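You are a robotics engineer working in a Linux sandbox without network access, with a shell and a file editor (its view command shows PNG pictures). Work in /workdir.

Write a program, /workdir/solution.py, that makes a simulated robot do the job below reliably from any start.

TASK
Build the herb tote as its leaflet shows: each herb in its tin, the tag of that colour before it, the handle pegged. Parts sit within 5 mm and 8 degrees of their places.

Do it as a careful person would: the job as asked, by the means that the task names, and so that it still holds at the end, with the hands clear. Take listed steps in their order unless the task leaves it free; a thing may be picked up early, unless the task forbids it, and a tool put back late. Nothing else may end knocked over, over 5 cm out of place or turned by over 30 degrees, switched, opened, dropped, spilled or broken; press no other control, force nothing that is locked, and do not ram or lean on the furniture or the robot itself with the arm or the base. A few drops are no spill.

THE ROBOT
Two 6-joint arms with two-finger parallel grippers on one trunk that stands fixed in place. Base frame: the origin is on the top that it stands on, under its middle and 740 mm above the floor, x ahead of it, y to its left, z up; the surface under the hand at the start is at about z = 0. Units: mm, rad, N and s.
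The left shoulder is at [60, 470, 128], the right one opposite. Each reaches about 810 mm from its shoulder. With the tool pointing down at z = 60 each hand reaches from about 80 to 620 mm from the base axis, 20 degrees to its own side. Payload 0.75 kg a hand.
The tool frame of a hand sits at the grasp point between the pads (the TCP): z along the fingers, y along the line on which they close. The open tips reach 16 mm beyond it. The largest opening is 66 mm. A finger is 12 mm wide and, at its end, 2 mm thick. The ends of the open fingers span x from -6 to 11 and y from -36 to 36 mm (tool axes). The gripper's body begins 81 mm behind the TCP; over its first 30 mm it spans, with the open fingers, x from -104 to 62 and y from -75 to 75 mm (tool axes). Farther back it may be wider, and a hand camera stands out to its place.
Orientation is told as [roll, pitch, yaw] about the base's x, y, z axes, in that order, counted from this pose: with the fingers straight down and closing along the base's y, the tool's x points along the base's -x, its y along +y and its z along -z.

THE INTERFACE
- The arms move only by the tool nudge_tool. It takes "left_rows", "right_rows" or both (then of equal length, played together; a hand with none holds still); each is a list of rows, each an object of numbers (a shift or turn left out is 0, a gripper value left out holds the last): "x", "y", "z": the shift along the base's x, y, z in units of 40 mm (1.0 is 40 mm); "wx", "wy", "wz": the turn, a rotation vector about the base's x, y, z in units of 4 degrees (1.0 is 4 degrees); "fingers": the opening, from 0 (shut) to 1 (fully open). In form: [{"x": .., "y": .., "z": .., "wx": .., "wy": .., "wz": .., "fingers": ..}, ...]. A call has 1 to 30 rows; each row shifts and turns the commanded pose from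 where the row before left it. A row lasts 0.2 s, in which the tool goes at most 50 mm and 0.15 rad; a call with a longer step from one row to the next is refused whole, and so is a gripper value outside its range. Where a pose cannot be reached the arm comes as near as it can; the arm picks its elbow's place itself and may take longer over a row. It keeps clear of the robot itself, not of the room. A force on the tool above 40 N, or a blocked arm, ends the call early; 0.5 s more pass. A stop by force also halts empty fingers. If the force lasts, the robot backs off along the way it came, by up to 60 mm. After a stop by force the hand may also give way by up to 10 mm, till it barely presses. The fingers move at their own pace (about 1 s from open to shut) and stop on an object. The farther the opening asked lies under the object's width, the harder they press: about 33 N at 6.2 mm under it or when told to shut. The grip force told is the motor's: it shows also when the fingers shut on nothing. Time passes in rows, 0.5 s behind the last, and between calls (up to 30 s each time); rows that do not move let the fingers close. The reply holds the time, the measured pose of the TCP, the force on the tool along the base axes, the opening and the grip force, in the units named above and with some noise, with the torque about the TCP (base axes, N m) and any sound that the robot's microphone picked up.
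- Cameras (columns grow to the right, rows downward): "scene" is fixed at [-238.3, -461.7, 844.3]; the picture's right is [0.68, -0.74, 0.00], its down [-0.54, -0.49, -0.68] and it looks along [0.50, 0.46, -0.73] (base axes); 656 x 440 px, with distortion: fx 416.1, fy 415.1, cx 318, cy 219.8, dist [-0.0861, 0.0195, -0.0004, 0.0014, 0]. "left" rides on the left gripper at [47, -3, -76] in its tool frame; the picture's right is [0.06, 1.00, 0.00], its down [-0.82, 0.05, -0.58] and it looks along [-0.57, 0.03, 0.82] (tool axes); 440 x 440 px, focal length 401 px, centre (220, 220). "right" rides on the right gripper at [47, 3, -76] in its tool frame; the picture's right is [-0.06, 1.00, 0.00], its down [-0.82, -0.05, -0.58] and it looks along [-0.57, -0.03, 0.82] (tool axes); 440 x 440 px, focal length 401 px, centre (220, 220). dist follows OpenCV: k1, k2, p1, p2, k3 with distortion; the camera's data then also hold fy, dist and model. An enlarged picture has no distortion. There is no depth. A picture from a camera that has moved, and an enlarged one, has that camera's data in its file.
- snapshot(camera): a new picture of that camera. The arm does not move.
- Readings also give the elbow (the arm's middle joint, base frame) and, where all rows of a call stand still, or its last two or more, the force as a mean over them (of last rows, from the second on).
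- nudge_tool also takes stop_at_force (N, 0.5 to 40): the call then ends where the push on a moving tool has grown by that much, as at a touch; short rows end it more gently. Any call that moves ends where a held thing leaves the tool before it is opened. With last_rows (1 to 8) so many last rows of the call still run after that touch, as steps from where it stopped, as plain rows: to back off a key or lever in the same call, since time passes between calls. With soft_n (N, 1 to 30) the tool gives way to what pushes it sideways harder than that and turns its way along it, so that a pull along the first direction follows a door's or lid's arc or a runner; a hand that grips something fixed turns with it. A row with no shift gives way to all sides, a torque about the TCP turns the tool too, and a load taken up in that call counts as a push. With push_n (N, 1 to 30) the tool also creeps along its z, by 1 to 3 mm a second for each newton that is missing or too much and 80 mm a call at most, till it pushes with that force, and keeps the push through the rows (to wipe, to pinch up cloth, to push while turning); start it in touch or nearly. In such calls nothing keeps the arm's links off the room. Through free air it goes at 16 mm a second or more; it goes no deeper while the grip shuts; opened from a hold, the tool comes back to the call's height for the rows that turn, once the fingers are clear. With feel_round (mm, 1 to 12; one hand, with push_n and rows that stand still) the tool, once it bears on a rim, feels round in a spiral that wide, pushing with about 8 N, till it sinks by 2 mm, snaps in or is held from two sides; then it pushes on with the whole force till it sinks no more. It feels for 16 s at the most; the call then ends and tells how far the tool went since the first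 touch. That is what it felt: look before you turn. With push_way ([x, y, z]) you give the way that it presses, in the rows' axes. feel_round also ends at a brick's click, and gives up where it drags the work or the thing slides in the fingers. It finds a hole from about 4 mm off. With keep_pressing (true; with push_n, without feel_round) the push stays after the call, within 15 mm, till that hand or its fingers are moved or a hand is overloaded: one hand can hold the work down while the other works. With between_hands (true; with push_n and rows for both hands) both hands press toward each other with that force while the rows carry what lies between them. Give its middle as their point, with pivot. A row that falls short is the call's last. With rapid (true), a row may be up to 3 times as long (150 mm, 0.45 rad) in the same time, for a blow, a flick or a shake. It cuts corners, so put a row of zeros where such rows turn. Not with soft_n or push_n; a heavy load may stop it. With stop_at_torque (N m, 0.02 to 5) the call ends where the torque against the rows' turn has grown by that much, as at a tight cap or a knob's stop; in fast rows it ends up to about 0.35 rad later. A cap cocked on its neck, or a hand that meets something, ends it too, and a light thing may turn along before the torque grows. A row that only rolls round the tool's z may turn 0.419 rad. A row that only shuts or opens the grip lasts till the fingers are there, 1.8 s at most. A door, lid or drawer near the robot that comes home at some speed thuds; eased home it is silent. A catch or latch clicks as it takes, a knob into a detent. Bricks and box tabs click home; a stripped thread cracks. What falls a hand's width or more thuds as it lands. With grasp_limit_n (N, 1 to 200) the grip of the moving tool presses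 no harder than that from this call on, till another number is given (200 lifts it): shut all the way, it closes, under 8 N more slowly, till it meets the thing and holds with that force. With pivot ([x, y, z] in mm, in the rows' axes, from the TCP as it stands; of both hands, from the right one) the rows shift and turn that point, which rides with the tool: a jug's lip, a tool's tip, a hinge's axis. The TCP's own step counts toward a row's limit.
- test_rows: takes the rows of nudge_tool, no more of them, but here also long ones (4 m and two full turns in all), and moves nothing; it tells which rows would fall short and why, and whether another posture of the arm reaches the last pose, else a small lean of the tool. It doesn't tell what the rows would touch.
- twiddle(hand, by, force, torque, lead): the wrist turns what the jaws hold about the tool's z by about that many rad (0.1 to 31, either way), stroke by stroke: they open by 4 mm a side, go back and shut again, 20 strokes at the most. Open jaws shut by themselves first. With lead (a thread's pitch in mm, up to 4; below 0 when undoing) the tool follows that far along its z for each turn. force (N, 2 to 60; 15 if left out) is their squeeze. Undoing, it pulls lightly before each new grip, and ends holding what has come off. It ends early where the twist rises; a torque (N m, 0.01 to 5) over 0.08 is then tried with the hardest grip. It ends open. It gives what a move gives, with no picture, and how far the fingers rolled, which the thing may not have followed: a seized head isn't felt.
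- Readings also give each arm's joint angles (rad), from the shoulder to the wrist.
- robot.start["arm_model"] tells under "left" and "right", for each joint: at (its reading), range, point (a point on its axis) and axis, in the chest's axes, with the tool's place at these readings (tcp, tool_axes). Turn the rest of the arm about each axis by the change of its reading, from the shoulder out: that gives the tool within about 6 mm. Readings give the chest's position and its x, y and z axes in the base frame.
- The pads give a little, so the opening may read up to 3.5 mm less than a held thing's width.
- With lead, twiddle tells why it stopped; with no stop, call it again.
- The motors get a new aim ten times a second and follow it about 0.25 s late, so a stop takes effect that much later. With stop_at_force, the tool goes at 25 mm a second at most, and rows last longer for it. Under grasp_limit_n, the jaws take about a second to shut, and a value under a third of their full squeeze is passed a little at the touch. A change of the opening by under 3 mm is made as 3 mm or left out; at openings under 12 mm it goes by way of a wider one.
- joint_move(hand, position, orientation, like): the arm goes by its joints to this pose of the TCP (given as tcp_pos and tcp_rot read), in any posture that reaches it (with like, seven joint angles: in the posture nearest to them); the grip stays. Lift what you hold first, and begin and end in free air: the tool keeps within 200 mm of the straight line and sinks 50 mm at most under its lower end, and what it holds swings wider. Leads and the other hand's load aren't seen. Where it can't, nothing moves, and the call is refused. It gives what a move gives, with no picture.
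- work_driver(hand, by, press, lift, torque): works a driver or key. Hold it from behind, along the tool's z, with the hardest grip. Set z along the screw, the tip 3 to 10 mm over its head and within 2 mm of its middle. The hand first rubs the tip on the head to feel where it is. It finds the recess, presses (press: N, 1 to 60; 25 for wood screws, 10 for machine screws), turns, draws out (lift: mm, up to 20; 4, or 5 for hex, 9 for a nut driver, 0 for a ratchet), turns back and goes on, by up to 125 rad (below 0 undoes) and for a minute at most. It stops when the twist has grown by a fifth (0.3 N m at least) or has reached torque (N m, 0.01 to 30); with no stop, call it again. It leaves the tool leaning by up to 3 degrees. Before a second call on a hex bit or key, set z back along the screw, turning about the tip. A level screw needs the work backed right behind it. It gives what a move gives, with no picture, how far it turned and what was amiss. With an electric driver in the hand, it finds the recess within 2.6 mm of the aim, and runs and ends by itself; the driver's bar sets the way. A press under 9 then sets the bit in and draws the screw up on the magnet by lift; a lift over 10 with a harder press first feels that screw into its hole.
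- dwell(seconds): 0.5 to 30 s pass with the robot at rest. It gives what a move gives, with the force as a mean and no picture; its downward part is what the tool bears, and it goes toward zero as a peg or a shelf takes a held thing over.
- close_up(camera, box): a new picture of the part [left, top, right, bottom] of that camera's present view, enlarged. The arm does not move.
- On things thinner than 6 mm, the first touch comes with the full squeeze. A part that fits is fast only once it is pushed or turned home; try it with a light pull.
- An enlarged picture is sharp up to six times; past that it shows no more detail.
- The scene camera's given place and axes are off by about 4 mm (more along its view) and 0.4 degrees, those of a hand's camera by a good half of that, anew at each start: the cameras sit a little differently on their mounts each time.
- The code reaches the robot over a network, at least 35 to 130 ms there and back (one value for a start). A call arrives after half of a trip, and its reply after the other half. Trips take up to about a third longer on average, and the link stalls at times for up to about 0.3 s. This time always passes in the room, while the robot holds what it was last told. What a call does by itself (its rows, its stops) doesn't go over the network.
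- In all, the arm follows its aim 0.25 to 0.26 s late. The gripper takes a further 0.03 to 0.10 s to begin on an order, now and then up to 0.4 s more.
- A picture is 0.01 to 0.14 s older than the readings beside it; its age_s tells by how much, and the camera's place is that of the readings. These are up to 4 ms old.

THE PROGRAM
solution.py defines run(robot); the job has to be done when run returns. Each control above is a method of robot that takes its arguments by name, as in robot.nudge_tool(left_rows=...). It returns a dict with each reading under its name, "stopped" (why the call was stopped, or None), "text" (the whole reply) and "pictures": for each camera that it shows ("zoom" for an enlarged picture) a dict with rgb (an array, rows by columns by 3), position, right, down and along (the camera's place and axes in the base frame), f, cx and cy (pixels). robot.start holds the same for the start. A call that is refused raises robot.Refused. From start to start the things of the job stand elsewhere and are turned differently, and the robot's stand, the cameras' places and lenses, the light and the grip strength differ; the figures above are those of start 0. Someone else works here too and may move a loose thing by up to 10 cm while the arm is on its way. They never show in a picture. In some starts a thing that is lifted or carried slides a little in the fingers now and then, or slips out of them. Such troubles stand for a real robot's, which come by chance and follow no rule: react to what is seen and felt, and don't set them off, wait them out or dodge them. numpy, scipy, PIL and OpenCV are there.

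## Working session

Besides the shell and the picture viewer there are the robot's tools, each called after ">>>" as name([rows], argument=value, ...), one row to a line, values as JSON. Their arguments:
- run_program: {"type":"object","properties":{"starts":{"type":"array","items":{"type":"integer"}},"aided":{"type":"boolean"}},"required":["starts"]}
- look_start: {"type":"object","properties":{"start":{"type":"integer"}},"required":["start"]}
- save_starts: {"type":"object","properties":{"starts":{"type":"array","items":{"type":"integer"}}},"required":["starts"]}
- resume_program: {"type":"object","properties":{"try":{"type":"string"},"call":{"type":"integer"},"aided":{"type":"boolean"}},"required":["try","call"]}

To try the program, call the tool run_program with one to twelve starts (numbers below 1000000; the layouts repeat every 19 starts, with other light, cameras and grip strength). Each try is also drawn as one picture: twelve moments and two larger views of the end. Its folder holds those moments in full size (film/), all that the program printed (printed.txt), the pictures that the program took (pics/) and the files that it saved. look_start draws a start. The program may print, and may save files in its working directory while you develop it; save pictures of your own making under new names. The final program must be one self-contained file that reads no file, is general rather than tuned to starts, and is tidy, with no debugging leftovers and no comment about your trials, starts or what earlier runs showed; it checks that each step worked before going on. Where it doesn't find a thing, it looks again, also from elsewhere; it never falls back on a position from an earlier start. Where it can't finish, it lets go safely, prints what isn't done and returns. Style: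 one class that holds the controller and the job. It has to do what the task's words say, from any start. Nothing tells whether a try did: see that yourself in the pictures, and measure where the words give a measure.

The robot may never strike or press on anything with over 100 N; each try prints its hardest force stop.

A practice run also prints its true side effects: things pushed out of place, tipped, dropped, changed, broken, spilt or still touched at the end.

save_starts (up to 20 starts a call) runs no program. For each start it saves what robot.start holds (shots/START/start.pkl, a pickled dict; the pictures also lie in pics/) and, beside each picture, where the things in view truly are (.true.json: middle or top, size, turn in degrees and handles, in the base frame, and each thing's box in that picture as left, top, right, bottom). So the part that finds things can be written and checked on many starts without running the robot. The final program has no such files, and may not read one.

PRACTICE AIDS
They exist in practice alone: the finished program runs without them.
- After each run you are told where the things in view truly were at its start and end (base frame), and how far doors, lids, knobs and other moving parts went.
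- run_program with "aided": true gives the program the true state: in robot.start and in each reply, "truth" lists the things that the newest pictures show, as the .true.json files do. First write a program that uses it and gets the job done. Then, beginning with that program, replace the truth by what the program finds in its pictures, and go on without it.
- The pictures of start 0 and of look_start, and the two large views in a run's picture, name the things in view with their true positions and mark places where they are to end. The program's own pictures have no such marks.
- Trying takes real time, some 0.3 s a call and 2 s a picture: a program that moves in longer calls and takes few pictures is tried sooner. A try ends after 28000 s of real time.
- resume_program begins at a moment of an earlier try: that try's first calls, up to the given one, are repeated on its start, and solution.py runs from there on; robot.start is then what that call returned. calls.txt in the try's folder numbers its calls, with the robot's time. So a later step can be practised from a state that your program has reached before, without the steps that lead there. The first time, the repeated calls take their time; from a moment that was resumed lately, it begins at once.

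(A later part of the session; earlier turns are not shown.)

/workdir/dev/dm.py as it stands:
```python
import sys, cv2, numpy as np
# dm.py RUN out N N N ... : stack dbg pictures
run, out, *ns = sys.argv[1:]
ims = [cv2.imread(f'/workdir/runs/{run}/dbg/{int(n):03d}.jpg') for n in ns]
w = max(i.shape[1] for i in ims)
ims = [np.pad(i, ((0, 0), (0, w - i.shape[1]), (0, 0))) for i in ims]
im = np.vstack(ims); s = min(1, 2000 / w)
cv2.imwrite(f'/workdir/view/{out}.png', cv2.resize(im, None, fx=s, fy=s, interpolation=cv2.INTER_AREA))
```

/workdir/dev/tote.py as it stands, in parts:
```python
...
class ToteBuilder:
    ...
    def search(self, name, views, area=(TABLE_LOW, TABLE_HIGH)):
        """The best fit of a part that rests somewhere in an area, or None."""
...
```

```bash
cd /workdir; cat /tmp/t4a.txt /tmp/t4b.txt | cut -c1-200; for d in runs/034_*; do echo "== $d: $(grep -c 'follow_tote' $d/log.txt) ft, $(grep -c 'drifts' $d/log.txt) drifts, $(grep -c 'travel failed' $d/log.txt) tf"; grep -h "TROUBLE\|BUG\|LOST\|< follow_tote True\|JOINTS" $d/log.txt | cut -c1-120 | head -6; grep "!!" $d/log.txt | sed 's/^ *[0-9]* *[0-9]* *//' | cut -c1-170 | sort | uniq -c | sort -rn | head -3; done
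```

```text
27 pink tag e9 s0.72 t126/132, pink tag e9 s0.72 t126/132
57 blue tag e5 s0.59 t160/29
86 white tag e0 s0.51 t107/0, white tag e0 s0.50 t110/0
26 white tag e0 s0.53 t125/0
60 white tag e0 s0.53 t92/0, white tag e0 s0.53 t90/0
80 MISS white tag, MISS white tag
84 pink tag e9 s0.70 t125/132, pink tag e8 s0.71 t126/132
== runs/034_start100: 4 ft, 2 drifts, 0 tf
 572   68   JOINTS left [1.367, -0.859, 0.0, 2.541, -0.576, 0.902, 1.36] [-1.407, -0.844, 2.541, 0.604, 0.914, -1.413]
== runs/034_start101: 0 ft, 2 drifts, 0 tf
 403   53  TROUBLE blue tin it has moved
== runs/034_start103: 12 ft, 7 drifts, 0 tf
 679   71   JOINTS right [1.269, 0.066, 0.0, 2.676, -2.164, 1.023, -2.133] [1.227, 0.078, 2.691, -2.22, 1.026, -2.098]
 681   72   JOINTS right [1.269, 0.063, 0.0, 2.683, -2.171, 1.021, -2.133] [1.228, 0.075, 2.697, -2.225, 1.026, -2.096]
 682   72   JOINTS right [1.269, 0.063, 0.0, 2.684, -2.171, 1.021, -2.131] [1.228, 0.075, 2.698, -2.226, 1.026, -2.096]
1425  127   JOINTS right [1.74, -0.688, 0.0, 2.478, -0.342, 0.7, 1.063] [1.701, -0.716, 2.504, -0.305, 0.688, 1.006]
1428  127   JOINTS right [1.051, -0.677, 0.0, 2.548, 0.801, 0.784, 0.096] [0.991, -0.682, 2.563, 0.827, 0.815, 0.033]
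1519  132  TROUBLE white tag it sat badly in the fingers
== runs/034_start105: 8 ft, 4 drifts, 0 tf
1158  127  TROUBLE slat 2 it did not come to rest in its place
== runs/034_start107: 20 ft, 12 drifts, 0 tf
 669   66  TROUBLE white tin it would not go in
1119  100  TROUBLE slat 1 it did not come to rest in its place
== runs/034_start108: 18 ft, 9 drifts, 0 tf
 913   82  TROUBLE slat 1 it did not come to rest in its place
1156  109  TROUBLE slat 1 it did not come to rest in its place
== runs/034_start111: 2 ft, 1 drifts, 0 tf
1132  129  TROUBLE slat 2 it sat badly in the fingers
== runs/034_start112: 6 ft, 3 drifts, 0 tf
1193  129   JOINTS left [1.115, -0.387, 0.0, 2.152, 0.26, 0.894, 2.597] [-1.16, -0.398, 2.159, -0.234, 0.886, -2.654]
1197  129   JOINTS left [1.107, -0.302, 0.0, 2.525, 0.173, 0.92, 1.649] [-1.158, -0.312, 2.534, -0.17, 0.915, -1.703]
1258  133     JOINTS left [1.381, -0.66, 0.0, 2.32, -0.168, 0.731, 2.03] [-1.448, -0.657, 2.317, 0.235, 0.745, -2.128]
1259  133     JOINTS left [1.358, -0.698, 0.0, 2.33, -0.108, 0.688, 2.082] [-1.43, -0.698, 2.329, 0.191, 0.699, -2.195]
1546  146     JOINTS left [1.627, -0.358, 0.0, 2.058, -0.49, 0.688, 2.388] [-1.668, -0.349, 2.049, 0.531, 0.708, -2.446]
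1547  146     JOINTS left [1.62, -0.36, 0.0, 2.059, -0.476, 0.679, 2.468] [-1.661, -0.35, 2.051, 0.514, 0.699, -2.524]
== runs/034_start113: 0 ft, 0 drifts, 0 tf
 249   46   JOINTS left [-0.922, -0.754, 0.0, 2.545, 0.787, 1.218, -2.042] [0.868, -0.75, 2.537, -0.785, 1.184, 1.999]
 251   47   JOINTS left [-0.922, -0.754, 0.0, 2.545, 0.787, 1.218, -2.042] [0.868, -0.749, 2.536, -0.784, 1.185, 2.0]
 252   47   JOINTS left [-0.922, -0.756, 0.0, 2.546, 0.787, 1.218, -2.042] [0.868, -0.75, 2.537, -0.784, 1.185, 2.0]
 253   47   JOINTS left [-0.922, -0.756, 0.0, 2.546, 0.785, 1.218, -2.042] [0.869, -0.75, 2.537, -0.784, 1.186, 2.0]
 477   59  TROUBLE pink tin it has moved
 484   59   JOINTS right [1.497, -0.728, 0.0, 2.431, -0.213, 1.346, 0.988] [1.55, -0.733, 2.427, -0.217, 1.366, 1.039]
== runs/034_start95: 6 ft, 3 drifts, 0 tf
== runs/034_start97: 2 ft, 1 drifts, 0 tf
 498   64  TROUBLE yellow tin it has moved
== runs/034_start98: 4 ft, 2 drifts, 0 tf
1188  118  TROUBLE yellow tag the fingers met something
1407  130   JOINTS right [1.613, -0.457, 0.0, 2.246, -0.136, 0.604, 1.99] [1.645, -0.446, 2.237, -0.176, 0.607, 2.046]
```

```bash
cd /workdir; show(){ awk -v a=$2 -v b=$3 '$1>=a && $1<=b' runs/034_start$1/log.txt | grep -v "JOINTS\|settle\|fingers" | sed -E 's/ +/ /g; s/\[floor[^]]*\]\]//' | cut -c1-${4:-230}; }; show 108 840 913
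```

```text
 842 74 fit#98 l [slat 1 s0.89 n87 d[-0.4 0. 0.1 -0. 0. -0.1]]
 847 74 fit#99 l [slat 1 s0.92 n62 d[-0.2 -0. 0.2 -0. -0. 0. ]]
 851 74 advance short -1.9 err [-1.1 0.9 -1.9 0.3 0.3 -0.1] F [ 0.5 -0.5 1.5] w 24.2
 856 74 > inspect left
 858 74 fit#100 sl [slat 1 s0.73 n213 d[-0.5 -1.1 -0.4 -0.1 -1. -0. ]]
 858 74 > put slat 1 left
 862 75 fit#101 sr [slat 1 s0.66 n344 d[ 0.7 1.1 1.2 0.1 -0.1 0.2]] [board 1 s0.60 n284 d[ 1.9 -1.2 0.3 0.4 0.6 -0.4]] [board 2 s0.61 n330 d[ 0.9 -0.2 -0.8 0.2 0.6 0.2]] 
 862 75 line_up slat 1 = 3.66
 862 75 > insert slat 1 left 0.40
 872 76 fit#102 srrrr [slat 1 s0.68 n788 d[-0.2 0.1 0.6 0. 0.9 -0.1]] [board 1 s0.59 n384 d[-0.1 -0.2 -0.4 0.1 0.1 -0.1]] [board 2 s0.62 n679 d[-0.2 -0.3 -0.3 0. 0.1 -0.3]] 
 872 77 line_up slat 1 = 1.66
 883 77 peck [-0.2 0.2 -4.8] [-1. 0.2 -7.9] F [-1.3 2.8 0.2]
 883 77 advance short -0.7 err [ 0.3 -0.3 -0.7 0.6 0.3 -0.2] F [-1.3 2.8 0.2] w 6.9
 885 77 fit#103 sr [slat 1 s0.70 n203 d[-0.3 0.2 -0.7 0.2 0.3 -0. ]] [board 1 s0.67 n172 d[ 0.6 -0.6 0. 0.2 0.2 -0. ]] [board 2 s0.64 n275 d[ 0.1 0. -0.3 -0.2 -0.1 -0.1]] 
 896 77 peck [ 0.8 0.1 -3.7] [ 0.1 0.2 -7.6] F [-2.8 6.3 -2.2]
 896 77 advance short 0.2 err [ 0. -0.4 0.2 0.7 -0.2 -0.1] F [-2.8 6.3 -2.2] w 6.9
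 898 78 fit#104 sr [slat 1 s0.65 n166 d[-0.1 -0.3 -0.1 0.1 0.2 0.1]] [board 1 s0.68 n161 d[ 0.6 -0.2 -0.2 0.1 0.2 -0.1]] [board 2 s0.64 n268 d[-0.1 -0.4 -0.1 -0. 0. -0.2]] 
 899 78 advance short 1.4 err [-0.2 -2.4 1.4 -0.2 0. 0.1] F [ 2.2 -8.4 0.9] w 6.9
 901 78 fit#105 sr [slat 1 s0.65 n178 d[-0.2 -0.3 -0. -0. 0.1 -0.1]] [board 1 s0.69 n161 d[ 0.1 -0.6 -0.1 0.2 0.1 -0. ]] [board 2 s0.64 n275 d[ 0.1 -0.1 -0. -0.1 0. -0.2]] 
 901 79 < insert True
 901 79 > let_go left
 902 79 relax [ 0. -0.2 0.2 -0.1 0. -0.1]
 904 79 > is_home slat 1
 913 80 fit#106 slrrrr [slat 1 s0.27 n946 d[-0.7 -0. -2.1 0.2 0.2 -0. ]] [board 1 s0.57 n338 d[-0.2 0.8 0.1 -0. -0.4 0. ]] [board 2 s0.63 n448 d[-0. 0.4 -0.3 -0. -0. 0.4]] 
 913 80 > follow_tote #6
 913 80 drifts floor 0
 913 80 < follow_tote False
 913 82 fit#107 slrrrr [slat 1 s0.71 n981 d[-0.3 0.4 -0.3 0. 0. -0. ]] [board 1 s0.56 n340 d[ 0. 0.4 -0.1 -0.1 0. -0.1]] [board 2 s0.63 n450 d[ 0.1 -0.1 -0. 0. -0. 0. ]] 
 913 82 misfit slat 1 = 13.20 0.00 [ 2.8 -0.6 12.9]
 913 82 < is_home False
 913 82 TROUBLE slat 1 it did not come to rest in its place
 913 82 > locate slat 2
```

```bash
cd /workdir; show(){ awk -v a=$2 -v b=$3 '$1>=a && $1<=b' runs/034_start$1/log.txt | grep -v "JOINTS\|settle\|fingers" | sed -E 's/ +/ /g; s/\[floor[^]]*\]\]//' | cut -c1-${4:-230}; }; show 105 1125 1158; echo; show 107 1085 1119
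```

```text
1126 121 fit#135 slr [slat 2 s0.70 n493 d[ 2.1 0.6 -0.9 -0.4 -1. -0.3]] [board 1 s0.67 n264 d[-0.1 -2.1 0.3 1.1 0. 0. ]] [board 2 s0.67 n292 d[ 0. 0.2 0.1 -0.1 -0. 0. ]] 
1137 121 peck [-0.1 -0.4 -6.6] [ 0.2 -0.4 -3.7] F [ 2.6 -1.2 2.2]
1137 121 advance short 0.9 err [ 0.2 0.1 0.9 -0.6 0.9 0.1] F [ 2.6 -1.2 2.2] w 33.0
1140 122 fit#136 slr [slat 2 s0.66 n465 d[ 0.6 0.2 -0.1 -0.1 -0.3 -0.2]] [board 1 s0.67 n257 d[-0.3 2.1 0.1 -1. -0. -0. ]] [board 2 s0.68 n285 d[-1.1 0.5 0.1 -0.2 -0.4 0.2]] 
1141 122 advance short 0.5 err [ 1.5 -0.8 0.5 -0.2 0.2 -0.2] F [ 1.6 -2.4 2. ] w 33.0
1144 123 fit#137 slr [slat 2 s0.66 n454 d[-0.5 0.3 -0.1 -0. -0.3 0.2]] [board 1 s0.67 n254 d[-0.1 0.1 0.3 -0.1 0. 0. ]] [board 2 s0.68 n286 d[-0.6 -0.1 0.3 0. -0.3 0.1]] 
1144 123 < insert True
1144 123 > let_go right
1145 123 relax [ 1.2 1.1 0.5 0.1 -0.1 -0.1]
1147 123 > is_home slat 2
1158 124 fit#138 slrlll [slat 2 s0.38 n611 d[-0.6 0.4 -2.8 -0.1 0.1 0. ]] [board 1 s0.68 n458 d[-0. -0.1 -0.7 0.2 0. 0.1]] [board 2 s0.61 n235 d[ 1.1 -0.4 -0.6 0.3 0.3 -0.3]] 
1158 124 > follow_tote #6
1158 125 drifts floor 0
1158 125 < follow_tote False
1158 127 fit#139 slrlll [slat 2 s0.69 n588 d[-0.1 -0. -0. 0. 0.1 -0. ]] [board 1 s0.68 n454 d[-0.1 0.1 -0.2 0. -0. -0. ]] [board 2 s0.61 n239 d[-0. 0.1 -0.2 -0. 0. -0. ]] 
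1158 127 misfit slat 2 = 13.17 0.01 [ 3.5 0.2 12.7]
1158 127 < is_home False
1158 127 TROUBLE slat 2 it did not come to rest in its place
1158 127 > locate slat 2

1093 93 peck [-1.7 2.5 -5.3] [-1.8 2.4 -6.4] F [-0.5 0.5 1.2]
1093 93 advance short -0.8 err [ 0.1 0.1 -0.8 0. 0.3 -0. ] F [-0.5 0.5 1.2] w 6.8
1096 94 fit#120 slr [slat 1 s0.70 n289 d[ 0.3 -0.4 -1.6 -0.1 -0. 0. ]] [board 1 s0.64 n272 d[-1. 0.7 -0.7 -0.3 -0.1 0.1]] [board 2 s0.67 n289 d[-2.5 2. 0.9 -1.1 -0.8 -0.3]] 
1099 94 peck [-0.5 0.7 -5. ] [-0.3 0.9 -8.8] F [-0.5 0.5 1.9]
1099 94 advance short -1.9 err [ 0.2 -0.4 -1.9 0.6 0.3 0.1] F [-0.5 0.5 1.9] w 6.8
1102 95 fit#121 slr [slat 1 s0.72 n275 d[ 0.1 -0.4 -0.4 -0.4 0.1 -0.1]] [board 1 s0.66 n252 d[-0.2 0.5 -0.5 -0.1 0. 0.1]] [board 2 s0.69 n281 d[ 1.2 -2.2 0.2 1.2 0.8 -0.1]] 
1102 95 advance short 0.6 err [-0.2 0.4 0.6 0.5 0.6 -0. ] F 0 w 6.8
1105 96 fit#122 slr [slat 1 s0.72 n276 d[ 0.1 -0.2 0.1 -0.1 0.1 -0. ]] [board 1 s0.66 n251 d[-0. 0.3 -0.3 0. 0.1 0.1]] [board 2 s0.68 n283 d[-0. -0.2 0.1 0. 0.1 -0. ]] 
1105 96 < insert True
1105 96 > let_go left
1106 96 relax [ 0. 0.1 -0.3 -0. 0. 0.1]
1108 96 > is_home slat 1
1119 97 fit#123 slrlll [slat 1 s0.26 n874 d[-0.3 -1.3 0. -0.2 0.2 -0.2]] [board 1 s0.59 n326 d[ 0.8 -4.2 0.4 0.4 -0.3 -0.7]] [board 2 s0.59 n597 d[ 0.5 -1.9 -0.5 -0.2 -0.1 0.1]] 
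1119 97 > follow_tote #6
1119 98 drifts floor 0
1119 98 < follow_tote False
1119 100 fit#124 slrlll [slat 1 s0.72 n897 d[-0.3 0. 0.3 -0. -0. -0. ]] [board 1 s0.61 n328 d[ 0.2 -0.5 0.1 -0. -0.1 -0.1]] [board 2 s0.60 n613 d[ 0.5 -0.3 -0. -0.1 0. -0. ]] 
1119 100 misfit slat 1 = 12.80 0.01 [-2.1 -0.2 12.6]
1119 100 < is_home False
1119 100 TROUBLE slat 1 it did not come to rest in its place
1119 100 > locate slat 2
```

```bash
cd /workdir; grep -h "plan slat" runs/034_*/log.txt | sed -E 's/ +/ /g' | cut -d' ' -f4- | cut -c1-200; sed -n 40,70p dev/p2.py
```

```text
plan slat 1 give 0 (13.2, ['left w8 k0.0 at[-8. 0. 32.] z[ 0. 0. -1.]'])
plan slat 2 give 0 (14.5, ['left w8 k0.0 at[ 8. 0. 25.] z[ 0. 0. -1.]', 'right w34 k0 at[-73. 3. 17.] z[ 0.6 -0.8 0. ]'])
plan slat 1 give 0 (25.2, ['right w8 k0.0 at[165. 0. 26.] z[-0.6 0. -0.8]', 'left w8 k0 at[-64. 0. 32.] z[ 0. 0. -1.]'])
plan slat 1 give 0 (36.9, ['right w8 k0.0 at[165. 0. 26.] z[-0.6 0. -0.8]', 'left w8 k0 at[ 2. 0. 25.] z[ 0.3 0. -0.9]'])
slat 2 give 0 (14.2, ['right w8 k0.0 at[-3. 0. 26.] z[-0.5 0. -0.9]', 'left w34 k0 at[-71. -4. 17.] z[0.2 1. 0. ]'])
plan slat 1 give 0 (10.1, ['left w8 k0.0 at[-8. 0. 32.] z[ 0. 0. -1.]'])
plan slat 2 give 0 (14.0, ['left w8 k0.0 at[ 1. 0. 25.] z[ 0.2 0. -1. ]', 'right w34 k0 at[-70. 4. 17.] z[-0. -1. 0.]'])
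plan slat 1 give 0 (17.6, ['left w8 k0.0 at[-6. 0. 25.] z[ 0.3 0. -0.9]', 'right w34 k0 at[73. 3. 17.] z[-0.8 -0.6 0. ]'])
plan slat 1 give 0 (26.8, ['right w8 k0.0 at[-2. 0. 25.] z[-0.3 0. -0.9]'])
slat 2 give 0 (14.4, ['left w8 k0.0 at[ 2. 0. 26.] z[ 0.5 0. -0.9]', 'right w34 k0 at[71. -4. 17.] z[-0.2 1. 0. ]'])
slat 2 give 0 (9.9, ['left w34 k0.0 at[-2. -3. 17.] z[0.5 0.9 0. ]'])
slat 1 give 0 (12.1, ['left w8 k0.0 at[-0. 0. 32.] z[ 0.2 0. -1. ]'])
slat 2 give 0 (14.0, ['left w8 k0.0 at[ 2. 0. 25.] z[ 0.3 0. -0.9]', 'right w34 k0 at[69. -4. 17.] z[0.2 1. 0. ]'])
plan slat 1 give 0 (10.7, ['left w8 k0.0 at[-64. 0. 32.] z[ 0. 0. -1.]'])
plan slat 2 give 0 (14.3, ['right w8 k0.0 at[-2. 0. 26.] z[-0.5 0. -0.9]', 'left w34 k0 at[-72. -3. 17.] z[0.5 0.9 0. ]'])
slat 1 give 0 (9.1, ['right w34 k0.0 at[ 3. 3. 17.] z[-0.6 -0.8 0. ]'])
slat 1 give 0 (9.5, ['right w34 k0.0 at[ 3. 3. 17.] z[-0.6 -0.8 0. ]'])
slat 1 give 0 (8.6, ['left w8 k0.0 at[-8. 0. 32.] z[ 0. 0. -1.]'])
slat 2 give 0 (17.5, ['left w8 k0.0 at[-8. 0. 32.] z[ 0. 0. -1.]'])
slat 2 give 0 (28.3, ['left w8 k0.0 at[ 0. 0. 25.] z[ 0. 0. -1.]'])
slat 2 give 0 (28.0, ['left w8 k0 at[-7. 0. 33.] z[-0. -0. -1.]', 'right w8 k0 at[-165. 0. 26.] z[ 0.8 0. -0.6]', 'left w34 k0 at[ 0. 4. 17.] z[-0. -1. 0.]'])
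plan slat 1 give 0 (15.7, ['left w8 k0.0 at[-64. 0. 32.] z[ 0. 0. -1.]'])
slat 2 give 0 (14.1, ['right w8 k0.0 at[-2. 0. 25.] z[-0.3 0. -0.9]', 'left w34 k0 at[-70. -4. 17.] z[0. 1. 0.]'])
plan slat 1 give 0 (14.7, ['left w8 k0.0 at[ 2. 0. 25.] z[ 0.3 0. -0.9]', 'right w34 k0 at[73. 3. 17.] z[-0.8 -0.6 0. ]'])
slat 2 give 0 (12.5, ['right w8 k0.0 at[-8. 0. 32.] z[-0.2 0. -1. ]'])
plan slat 1 give 0 (12.0, ['left w8 k0.0 at[-64. 0. 32.] z[ 0. 0. -1.]'])
plan slat 2 give 0 (14.7, ['left w8 k0.0 at[-8. 0. 25.] z[ 0. 0. -1.]', 'right w34 k0 at[-73. 3. 17.] z[ 0.6 -0.8 0. ]'])
plan slat 1 give 0 (13.8, ['left w8 k0.0 at[-64. 0. 32.] z[ 0.2 0. -1. ]'])
plan slat 2 give 0 (14.2, ['right w8 k0.0 at[-2. 0. 25.] z[-0.3 0. -0.9]', 'left w34 k0 at[-71. -4. 17.] z[0.2 1. 0. ]'])
plan slat 1 give 0 (13.9, ['left w8 k0.0 at[-64. 0. 32.] z[ 0. 0. -1.]'])
plan slat 2 give 0 (13.1, ['left w8 k0.0 at[-64. 0. 32.] z[ 0. 0. -1.]'])
  for n in FULL[int(sys.argv[1])::2] if int(sys.argv[1])<2 else map(int,sys.argv[1:]):
    s=setup(n); row=[]; s.rt=[0]; s.pl=[1]
    for name in PLACES:
        if name not in s.parts: s.parts[name]=Record(shape=SHAPES[kind_of(name)],pose=s.seat(name)); row.append('-'); continue
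        if not only or any(o in name for o in only.split(',')):
            txt=''
            if name==PEGS[0]: s.pair_up(PEGS)
            for o in s.in_the_way(name) if name not in TAGS+PEGS else (): txt+='['+leg(s,n,o,s.plan(o,s.parking(o,s.middle(o))))+']'
            c=s.next_leg(name); txt+=leg(s,n,name,c)
            if not c.final: txt+='>'+leg(s,n,name,s.plan(name,s.goal(name)))
            row.append(txt)
        s.parts[name].pose=s.seat(name); s.built.append(name)
    print(f'{n:2d}',' '.join(f'{r:4s}' for r in row),f'route max {max(s.rt):.1f}',flush=True)
```

```bash
cd /workdir; cat > dev/k7.py <<'EOF'
import glob,re,sys,collections,numpy as np
np.set_printoptions(precision=1,suppress=True,linewidth=200)
R=collections.defaultdict(list); M=collections.defaultdict(list)
num=lambda t:[float(x) for x in re.findall(r'-?\d+\.?\d*',t)]
for f in sorted(glob.glob(f'/workdir/runs/{sys.argv[1]}_*/log.txt')):
    name=None; home=False
    for l in open(f):
        m=re.search(r'> (put|set_down|hand_over) ([a-z]+(?: tin| tag)?)',l)
        if m: name=m.group(1)[:3]+' '+m.group(2).split()[-1]
        if ' relax [' in l: R[name].append(np.linalg.norm(num(l.split('relax')[1])[:3]))
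        if '> is_home' in l: home=True
        m=re.search(r'misfit ([a-z]+(?: tin| tag)?).*= (.*)',l)
        if m and home: M[m.group(1).split()[-1]].append(num(m.group(2))); home=False
for k,v in R.items(): print('relax',k,len(v),np.percentile(v,[50,90,100]))
for k,v in M.items(): v=np.array(v); print(k,len(v),'shift',np.percentile(v[:,0],[50,90,100]),'turn',np.degrees(np.percentile(v[:,1],[50,100])),'mean',v[:,2:].mean(0),'sd',v[:,2:].std(0))
EOF
python3 dev/k7.py 034; grep -c "line_up" runs/034_start95/log.txt; for f in runs/034_*/log.txt; do awk '/> centre_tag/{c=0;on=1} on&&/line_up/{c++} on&&/> let_go/{printf "%d ",c; on=0}' $f; done
```

```text
relax put holder 12 [0.5 1.2 1.3]
relax put board 24 [0.8 1.2 1.6]
relax put tin 48 [0.9 1.5 4.3]
relax put basil 12 [0.9 2.8 3.5]
relax put sage 12 [1.3 1.8 1.9]
relax put chives 12 [1.2 1.7 1.9]
relax put parsley 12 [1.1 1.9 2.1]
relax put slat 27 [0.6 1.2 2.1]
relax han slat 14 [0.1 0.3 0.5]
relax put peg 24 [0.8 1.6 2. ]
relax han tin 2 [0.2 0.2 0.2]
relax set tin 1 [0.1 0.1 0.1]
relax set basil 1 [0.1 0.1 0.1]
holder 12 shift [0.7 1.1 1.1] turn [0.  0.6] mean [-0.4  0.  -0.1] sd [0.6 0.3 0.2]
board 24 shift [0.8 1.2 1.8] turn [0.6 0.6] mean [-0.1  0.2  0.4] sd [0.5 0.5 0.4]
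tin 48 shift [0.8 1.2 1.4] turn [0.6 1.1] mean [0.1 0.1 0.1] sd [0.6 0.6 0.2]
basil 12 shift [0. 0. 0.] turn [0. 0.] mean [0. 0. 0.] sd [0. 0. 0.]
sage 12 shift [0. 0. 0.] turn [0. 0.] mean [0. 0. 0.] sd [0. 0. 0.]
chives 12 shift [0. 0. 0.] turn [0. 0.] mean [0. 0. 0.] sd [0. 0. 0.]
parsley 12 shift [0. 0. 0.] turn [0. 0.] mean [0. 0. 0.] sd [0. 0. 0.]
slat 28 shift [ 1.1 12.9 13.4] turn [0.  0.6] mean [ 0.3 -0.1  2.5] sd [1.2 0.4 4.2]
tag 96 shift [0.8 1.4 2.1] turn [1.7 4. ] mean [ 0.  -0.1 -0.2] sd [0.8 0.5 0.2]
handle 36 shift [1.7 2.  3.4] turn [0.6 1.7] mean [0.4 0.2 1.3] sd [0.9 0.6 0.4]
peg 48 shift [0.5 0.8 0.9] turn [0.6 2.3] mean [ 0.1 -0.  -0.1] sd [0.4 0.3 0.2]
54
1 0 1 0 0 0 0 0 0 1 0 1 0 0 1 1 1 1 1 0 0 1 0 1 0 0 0 1 1 0 1 1 0 1 0 1 0 0 1 0 0 0 1 0 1 0 0 3 
```

```bash
cd /workdir; show(){ awk -v a=$2 -v b=$3 '$1>=a && $1<=b' runs/034_start$1/log.txt | grep -v "JOINTS\|fingers" | sed -E 's/ +/ /g; s/\[floor[^]]*\]\]//' | cut -c1-${4:-200}; }; show 107 520 600 | head -40; echo ...; show 107 660 700 | head -30
```

```text
 521 61 fit#53 slrll [yellow tin s0.72 n272 d[ 0.9 0.6 1.6 -0.7 0.9 -0. ]] [holder s0.72 n220 d[ 0.1 -0.5 1.4 -0. 0.2 0. ]] 
 521 61 misfit yellow tin = 1.34 0.02 [-0.5 1.2 0.2]
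 521 61 < is_home True
 521 61 CHECKPOINT yellow tin 521
 521 61 > locate white tin
 525 61 fit#54 slr [white tin s0.72 n211 d[-0.3 2.3 0. 0.2 0.8 -0. ]]
 525 61 misfit white tin = 338.99 0.03 [ 239. -240.1 -11.9]
 525 62 plan white tin give 0 (0.9, ['right w52 k0.0 at[ 0. -1. 65.] z[ 0.1 -0.5 -0.9]'])
 525 62 > pick white tin right 
 529 62 settle right = 0.35
 530 62 fit#55 r [white tin s0.77 n55 d[ 1.1 0.6 -0.3 0.8 -0.3 -0. ]]
 532 62 settle right = 0.67
 533 62 fit#56 r [white tin s0.87 n48 d[-0.4 0. -1.2 -0.2 -0.2 -0. ]]
 534 62 settle right = 0.40
 537 62 advance short 0.1 err [ 0.2 -0.4 0.2 -0.2 -0.1 0.1] F [ 0.4 -0.6 3.1] w 66.0
 537 62 settle right = 0.50
 539 62 > inspect right
 539 62 > put white tin right
 546 63 fit#57 srl [white tin s0.71 n153 d[-0.1 -1.2 0.6 -1.5 0.4 -0. ]] [holder s0.80 n97 d[ 0.4 0.5 0.1 -0.1 0. -0. ]] 
 546 63 line_up white tin = 2.77
 546 63 > insert white tin right 0.40
 547 63 settle right = 0.62
 550 63 fit#58 slr [white tin s0.70 n157 d[-1. -1.6 -0.5 -1. 0.8 -0.1]] [holder s0.79 n85 d[-0.7 -0.4 -0.7 0.1 -0. 0.1]] 
 550 63 line_up white tin = 1.59
 551 63 settle right = 0.58
 552 63 peck [ 0.1 -0.7 -2.3] F [-2.7 -5. 8.7]
 553 63 settle right = 0.67
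 554 63 peck [-0.4 -0.8 -2.3] F [-3.1 -6.9 5.1]
 555 63 settle right = 0.60
 556 63 peck [ 0.7 -0.4 -2.4] F [-2.1 -7. 3.6]
 557 63 settle right = 0.63
 558 63 peck [ 0.9 -0.8 -2.3] F [-1.7 -3.2 9.3]
 559 63 settle right = 0.60
 560 63 peck [-0. -0.7 -2.4] F [-2.4 -4.4 6.9]
 560 63 < insert False
 560 63 > insert white tin right 0.60
 561 63 settle right = 1.04
 564 64 fit#59 slr [white tin s0.71 n153 d[-0.5 0.3 0.4 1.6 0.9 0.1]] [holder s0.78 n80 d[-0.2 -0.1 -0.4 -0. 0. 0.1]] 
 564 64 line_up white tin = 3.74
 566 64 settle right = 0.45
...
 662 66 settle right = 0.30
 663 66 peck [ 0.6 1.5 -0.7] F [-1.9 -9.4 6.9]
 664 66 settle right = 0.74
 665 66 peck [ 0.1 1.2 -0.5] F [-2. -6.6 10.9]
 666 66 settle right = 0.72
 667 66 peck [1. 1.3 0. ] F [-1.1 -3.4 7.9]
 667 66 < insert False
 669 66 TROUBLE white tin it would not go in
 669 67 plan white tin give 0 (10.2, ['right w52 k0 at[ 0. 2. 63.] z[ 0.7 0. -0.7]', 'left w52 k0 at[-1. -2. 52.] z[-0.2 -0.7 0.7]', 'right w52 k0 at[-1. 0. 65.] z[-0.2 0.1 -1. ]'])
 669 67 > hand_over white tin left [317.7 -70.4 285.6]
 677 68 fit#66 srl [white tin s0.63 n165 d[-1.7 2.6 1.6 2.6 1.3 -0.1]]
 681 68 settle left = 1.20
 682 68 fit#67 l [white tin s0.46 n56 d[-3.6 1.4 2.1 1.4 1.1 -0.3]]
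 684 68 settle left = 0.94
 685 68 fit#68 l [white tin s0.68 n51 d[-0.7 0.9 0. -0.8 -1.9 -0.7]]
 686 68 settle left = 0.55
 689 68 advance short 0.8 err [ 0.2 0.7 -0.3 -0. 0. -0.1] F [-3.9 5.8 0.2] w 65.6
 690 68 settle left = 0.83
 691 68 > let_go right
 692 68 relax [ 0. -0.1 0. -0. 0. 0. ]
 694 68 > inspect left
 694 68 > hand_over white tin right [234. -9.5 229.5]
```

```bash
cd /workdir; python3 dev/dm.py 034_start107 a 58 60 64; show(){ awk -v a=$2 -v b=$3 '$1>=a && $1<=b' runs/034_start$1/log.txt | grep -v "JOINTS\|fingers\|settle" | sed -E 's/ +/ /g; s/\[floor[^]]*\]\]//' | cut -c1-${4:-200}; }; show 107 564 662 | grep -v "peck" ; show 107 564 662 | grep peck | awk '{printf "%s | ", $0}' | sed -E 's/[0-9]+ [0-9]+ peck//g; s/F \[[^]]*\]//g' | cut -c1-900; show 107 700 760 | grep -v "^$" | tail -22
```

```text
 564 64 fit#59 slr [white tin s0.71 n153 d[-0.5 0.3 0.4 1.6 0.9 0.1]] [holder s0.78 n80 d[-0.2 -0.1 -0.4 -0. 0. 0.1]] 
 564 64 line_up white tin = 3.74
 582 64 < insert False
 582 64 > insert white tin right 0.80
 586 64 fit#60 slr [white tin s0.70 n155 d[-0.7 0.6 0.3 2.2 1.4 0.1]] [holder s0.79 n84 d[-0.2 -0.3 -0.2 0. -0. 0. ]] 
 586 64 line_up white tin = 4.99
 599 64 < insert False
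 599 64 > insert white tin right 1
 603 65 fit#61 slr [white tin s0.70 n155 d[-0.3 0.1 0.2 0.6 0.6 -0.5]] [holder s0.82 n91 d[ 0. 0.3 0.3 0.1 -0. -0.1]] 
 603 65 line_up white tin = 2.09
 623 65 < insert False
 623 65 > insert white tin right 1.30
 627 65 fit#62 slr [white tin s0.69 n157 d[-1.2 1.3 0.4 3.2 2.7 0.2]] [holder s0.77 n90 d[ 0.2 0.1 0.1 0. -0. 0. ]] 
 627 65 line_up white tin = 6.68
 631 65 fit#63 slr [white tin s0.69 n155 d[ 0.2 -0.1 0.2 0.2 -0. 0. ]] [holder s0.81 n92 d[ 0.1 0.3 -0. 0. 0. -0. ]] 
 631 65 line_up white tin = 2.19
 643 66 < insert False
 643 66 > insert white tin right 1
 647 66 fit#64 slr [white tin s0.67 n166 d[-1.5 2.1 0.9 4.7 3.2 0.3]] [holder s0.80 n93 d[-0. 0.1 0.3 -0.1 -0. -0. ]] 
 647 66 line_up white tin = 9.07
 651 66 fit#65 slr [white tin s0.67 n164 d[ 0.1 -0.1 0.2 -0.2 -0.1 -0. ]] [holder s0.79 n99 d[ 0.1 0.3 -0. -0. 0. 0. ]] 
 651 66 line_up white tin = 1.61
  [ 0.3 -0.3 -1.5]  |   [ 0.2 -0.9 -1.5]  |   [ 1.4 -0.3 -1.1]  |   [ 0.8 -1.9 -2.1]  |   [ 0.3 1.1 -1.4]  |   [ 0.5 -0.1 -1.3]  |   [ 0.1 -0.4 -1.2]  |   [-0. 0.3 -1.4]  |   [-0. -0.1 -1.2]  |   [ 0. 0.3 -1.4]  |   [-1.5 -1.7 -2.2]  |   [ 0.8 0.1 -1.3]  |   [ 1.2 -1.6 -1.6]  |   [ 0.4 -1.6 -2. ]  |   [ 3.2 -0.8 -1.6]  |   [ 0.7 -1.5 -1.6]  |   [ 0.1 -1.4 -1.7]  |   [ 0.4 -1. -1.4]  |   [ 2.1 -0.9 -1.3]  |   [ 0.5 0.2 -1.6]  |   [-0.2 0.2 -0.9]  |   [-1.1 -0.2 -1.1]  | 
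 718 68 relax [-0.2 0. -0.1 0. -0. 0. ]
 720 68 > inspect right
 720 68 > put white tin right
 728 69 fit#72 srl [white tin s0.68 n130 d[-1. 2.1 -1.7 0.6 0.8 0. ]] [holder s0.79 n63 d[ 0.2 -0.9 0.4 0. 0.2 0.1]] 
 728 69 line_up white tin = 4.76
 728 69 > insert white tin right 0.40
 734 69 fit#73 slrl [white tin s0.71 n163 d[ 0.4 -0.4 0.8 1. -0.9 -0. ]] [holder s0.73 n119 d[-0.1 0.7 -0.3 0.2 -0. -0.2]] 
 734 69 line_up white tin = 1.85
 738 69 peck [-0.2 -2.4 -7.1] F [-0.9 -3. 0.2]
 738 69 advance short -2.1 err [ 0.4 0.7 -2.1 -0.5 0.3 0.3] F [-0.9 -3. 0.2] w 53.0
 741 70 fit#74 slr [white tin s0.78 n88 d[-0.8 0.3 -2.1 1.3 -1. -0.2]] [holder s0.72 n65 d[-0.4 -0.3 -0.8 0.1 -0.1 -0.2]] 
 743 70 advance short 2.0 err [-0.8 -0.5 2. -0.1 -0.1 -0. ] F [4.6 8.8 0.9] w 53.0
 746 70 fit#75 slr [white tin s0.80 n82 d[-0.1 0.3 -0.1 0.5 -0.3 -0. ]] [holder s0.76 n69 d[-0.2 0. -0.2 0. -0.1 0. ]] 
 746 70 < insert True
 746 70 > let_go right
 747 70 relax [-1.2 -0.8 -0. -0.1 0. 0. ]
 749 70 > is_home white tin
 757 71 fit#76 slrrr [white tin s0.71 n241 d[ 1.6 0.5 0.7 -0.7 1. 0. ]] [holder s0.71 n189 d[ 0.5 0.5 0.9 -0.5 0.6 0.1]] 
 757 71 misfit white tin = 0.81 0.01 [ 0.7 0.3 -0.3]
 757 71 < is_home True
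 757 71 CHECKPOINT white tin 757
 757 71 > locate basil
```

View /workdir/view/a.png

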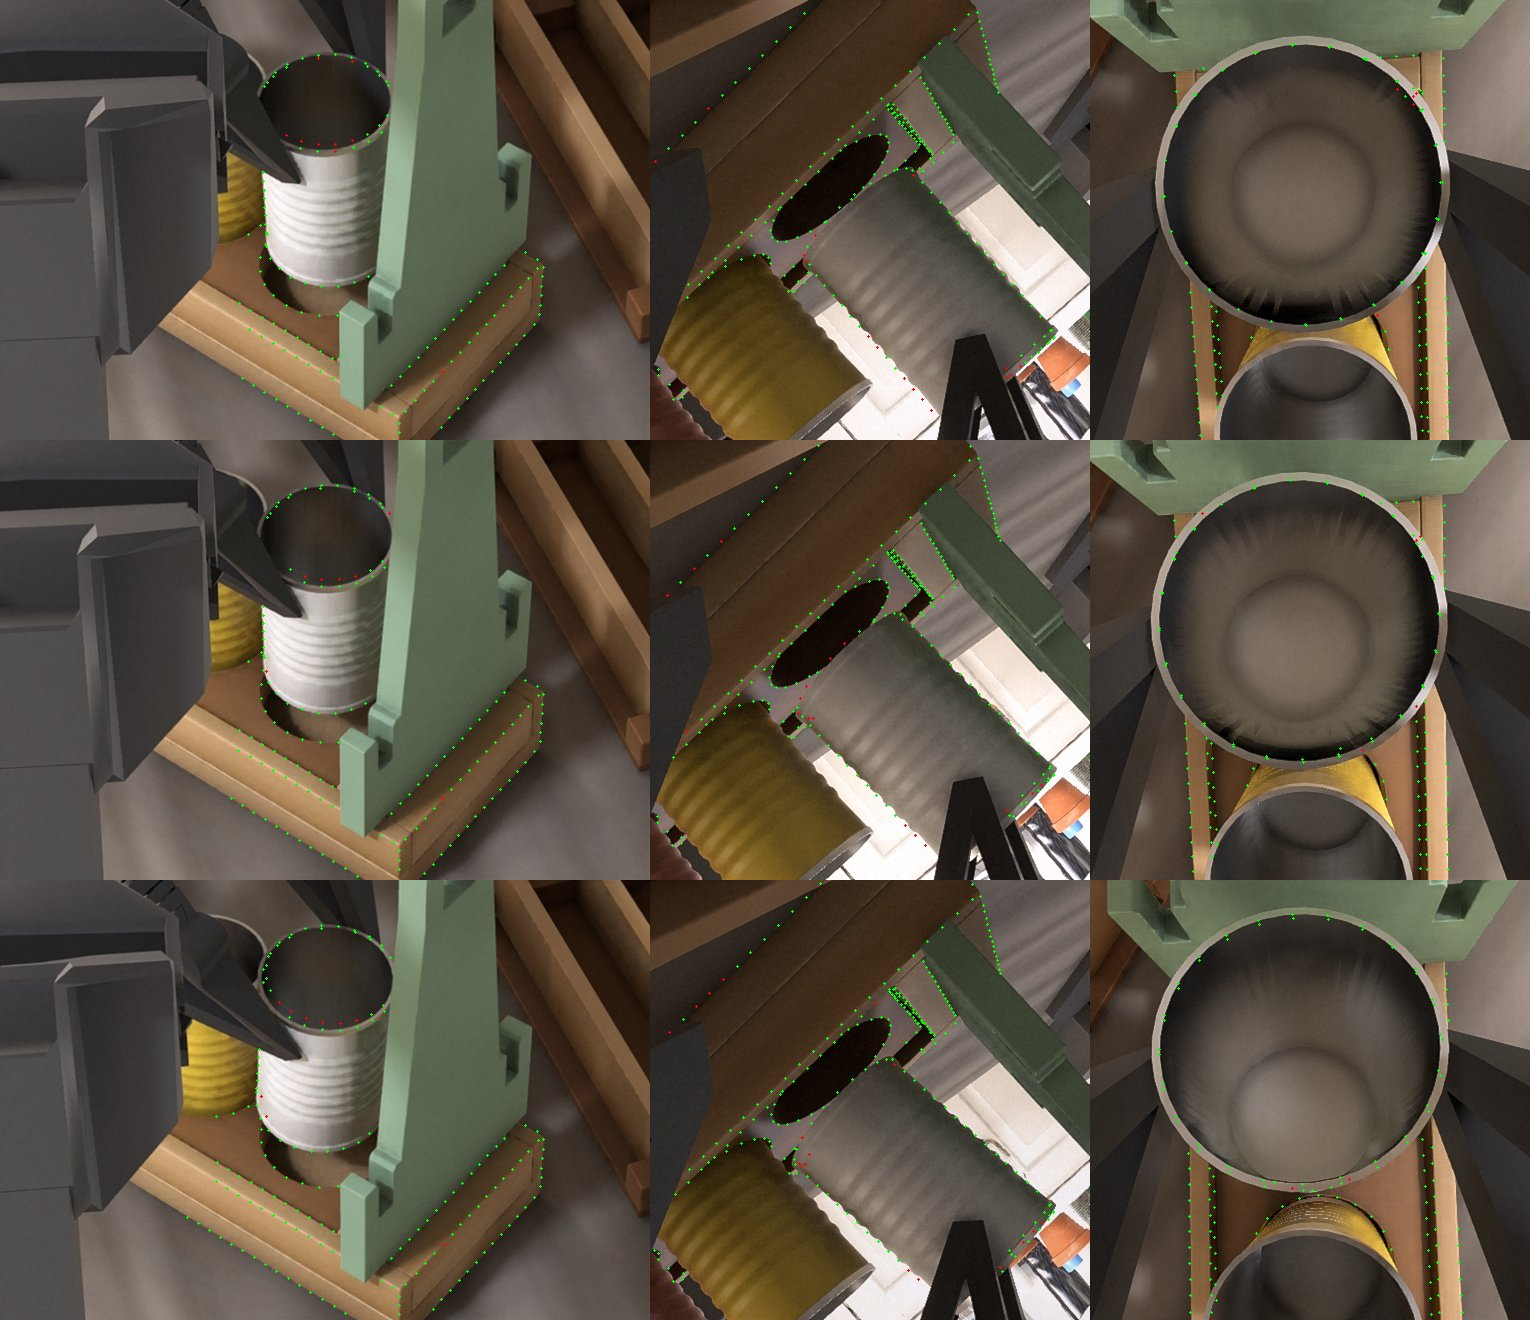

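```bash
cd /workdir; show(){ awk -v a=$2 -v b=$3 '$1>=a && $1<=b' runs/034_start$1/log.txt | grep -v "JOINTS\|fingers [lr]\|settle\|relax" | sed -E 's/ +/ /g; s/\[floor[^]]*\]\]//' | cut -c1-${4:-180}; }; show 111 1080 1200 | grep -v "peck\|advance" | head -42; echo; show 103 1490 1560 | grep -v "peck" | head -32
```

```text
1085 111 fit#125 slr [slat 1 s0.73 n205 d[-0.1 -0.1 0.1 -0.1 0. 0. ]] [board 1 s0.62 n202 d[ 0.5 0.3 -0.1 -0. 0. -0. ]] [board 2 s0.71 n156 d[ 0.1 1.6 0. -0.9 0. 0.1]] 
1089 112 fit#126 slr [slat 1 s0.74 n198 d[ 0. -0.1 0.2 0. 0. 0. ]] [board 1 s0.62 n201 d[ 0.3 0.2 -0.2 0. 0. -0. ]] [board 2 s0.71 n153 d[ 0. -1.6 0.1 0.8 -0. 0. ]] 
1089 112 < insert True
1089 112 > let_go left
1092 112 > is_home slat 1
1103 114 fit#127 slrlll [slat 1 s0.72 n746 d[-0.5 -2.1 1. 0.2 0.2 0.2]] [board 1 s0.74 n317 d[-0.8 -1.8 0.4 0.2 -0.2 -0.6]] [board 2 s0.67 n292 d[-0. -0.7 -0.3 -0. -0. -0. ]] 
1103 115 misfit slat 1 = 1.39 0.00 [ 1.1 -0.2 0.8]
1103 115 < is_home True
1103 115 CHECKPOINT slat 1 1103
1103 115 > locate slat 2
1110 115 fit#128 slrll [slat 2 s0.77 n902 d[-0.4 -0.8 -0.1 0. 0.1 0. ]]
1110 116 misfit slat 2 = 204.44 0.01 [ 1.3 198. -50.7]
1110 117 plan slat 2 give 0 (17.5, ['left w8 k0.0 at[-8. 0. 32.] z[ 0. 0. -1.]'])
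1110 117 > stopover slat 2
1110 128 plan slat 2 give 0 (28.3, ['left w8 k0.0 at[ 0. 0. 25.] z[ 0. 0. -1.]'])
1110 128 > pick slat 2 left 
1118 128 fit#129 l [slat 2 s0.85 n77 d[ 0. 0.1 0.2 0. 0. -0. ]]
1120 128 fit#130 l [slat 2 s0.86 n64 d[ 0.1 -0. 0.4 -0. 0. 0. ]]
1127 128 > inspect left
1132 128 fit#131 slr [slat 2 s0.76 n462 d[-0.3 0.8 -1.4 -0.2 -0.4 -0.3]]
1132 129 > put slat 2 left
1132 129 TROUBLE slat 2 it sat badly in the fingers
1132 130 plan slat 2 give 0 (28.0, ['left w8 k0 at[-7. 0. 33.] z[-0. -0. -1.]', 'right w8 k0 at[-165. 0. 26.] z[ 0.8 0. -0.6]', 'left w34 k0 at[ 0. 4. 17.] z[-0. -1. 0.]'])
1132 130 > hand_over slat 2 right [395.8 16.7 484.3]
1143 131 fit#132 slrr [slat 2 s0.60 n815 d[-0.3 1.7 -1.3 0. -0.4 -1. ]]
1148 132 fit#133 r [slat 2 s0.73 n99 d[0. 0.6 0.9 0.3 0.4 0.2]]
1150 132 fit#134 r [slat 2 s0.77 n68 d[ 0.2 0.6 1.1 -0.2 0.1 0.3]]
1157 132 > let_go left
1160 132 > inspect right
1163 133 fit#135 slr [slat 2 s0.67 n359 d[-1.4 -0.3 -0.2 0.1 0. 0.3]]
1163 133 > hand_over slat 2 left [376.2 -52.3 475.4]
1173 133 fit#136 srll [slat 2 s0.69 n809 d[-1.4 0.6 -3.4 -0.1 -0.1 0.4]]
1179 134 fit#137 l [slat 2 s0.78 n102 d[ 0. -1.3 1. 0.3 0. -0.2]]
1183 134 fit#138 l [slat 2 s0.81 n95 d[ 0.5 -0.7 1.2 0.1 0.1 -0.1]]
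1191 134 > let_go right
1194 134 > inspect left
1197 134 fit#139 slr [slat 2 s0.72 n374 d[ 0.9 -0.2 0.5 -0.2 -0. -0.3]]
1197 135 > put slat 2 left

1493 131 fit#167 sr [white tag s0.68 n215 d[-3.8 3.3 -0.3 1.3 1.1 -0.1]]
1498 131 fit#168 l [white tag s0.65 n100 d[-1.1 -1.4 1.4 0.7 0.1 3.9]]
1500 132 fit#169 l [white tag s0.72 n96 d[ 0.1 0.2 0.9 -0.8 -0.9 1. ]]
1506 132 advance short 0.9 err [-1.6 0.3 -2.3 0.1 0.3 0.2] F [ 0.3 3.4 -0.4] w 19.5
1508 132 > let_go right
1510 132 > inspect left
1510 132 > put white tag left
1519 132 fit#170 slr [white tag s0.56 n207 d[-0.7 -0.4 0.3 2.7 6. 2.1]] [slat 2 s0.73 n201 d[-0.3 0.9 -0.2 0.1 0. -0.1]] 
1519 132 fit#171 slr [white tag s0.68 n224 d[ 0.5 0.3 -0.3 0.3 -0.4 -0. ]] [slat 2 s0.73 n201 d[-0.3 -0.2 0.4 -0. -0. -0. ]] 
1519 132 line_up white tag = 8.89
1519 132 TROUBLE white tag it sat badly in the fingers
1519 133 plan white tag give 0 (10.7, ['left w3 k0 at[-1. -2. 15.] z[ 0.4 -0. -0.9]', 'right w44 k0 at[ 0. -2. -12.] z[ 0. -0.5 0.9]', 'left w3 k0 at[-1. -2. 15.] z[ 0.3 0. -0.9]']
1519 133 > hand_over white tag right [281.8 -98.7 381.5]
1528 133 fit#172 slr [white tag s0.62 n319 d[ 0.4 -0.6 -1.6 1.2 0.1 -1.7]]
1534 133 fit#173 r [white tag s0.72 n110 d[ 0.9 2. -0. -0.4 0. -0. ]]
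1537 133 fit#174 r [white tag s0.71 n110 d[-0.2 -0.1 0. 0.4 0.1 -0.5]]
1543 133 advance short 0.5 err [ 0.2 -0.5 0.1 -0.2 0.3 -0.2] F [5.4 3.1 2.8] w 59.8
1544 133 > let_go left
1546 133 > inspect right
1546 133 > hand_over white tag left [291.5 -39.1 406.3]
1552 133 fit#175 sr [white tag s0.66 n215 d[ 0.2 0.2 0.1 0.8 0.3 -0. ]]
1559 134 fit#176 l [white tag s0.70 n91 d[-2.4 -1.9 -1.7 1.3 1.4 1.9]]
```

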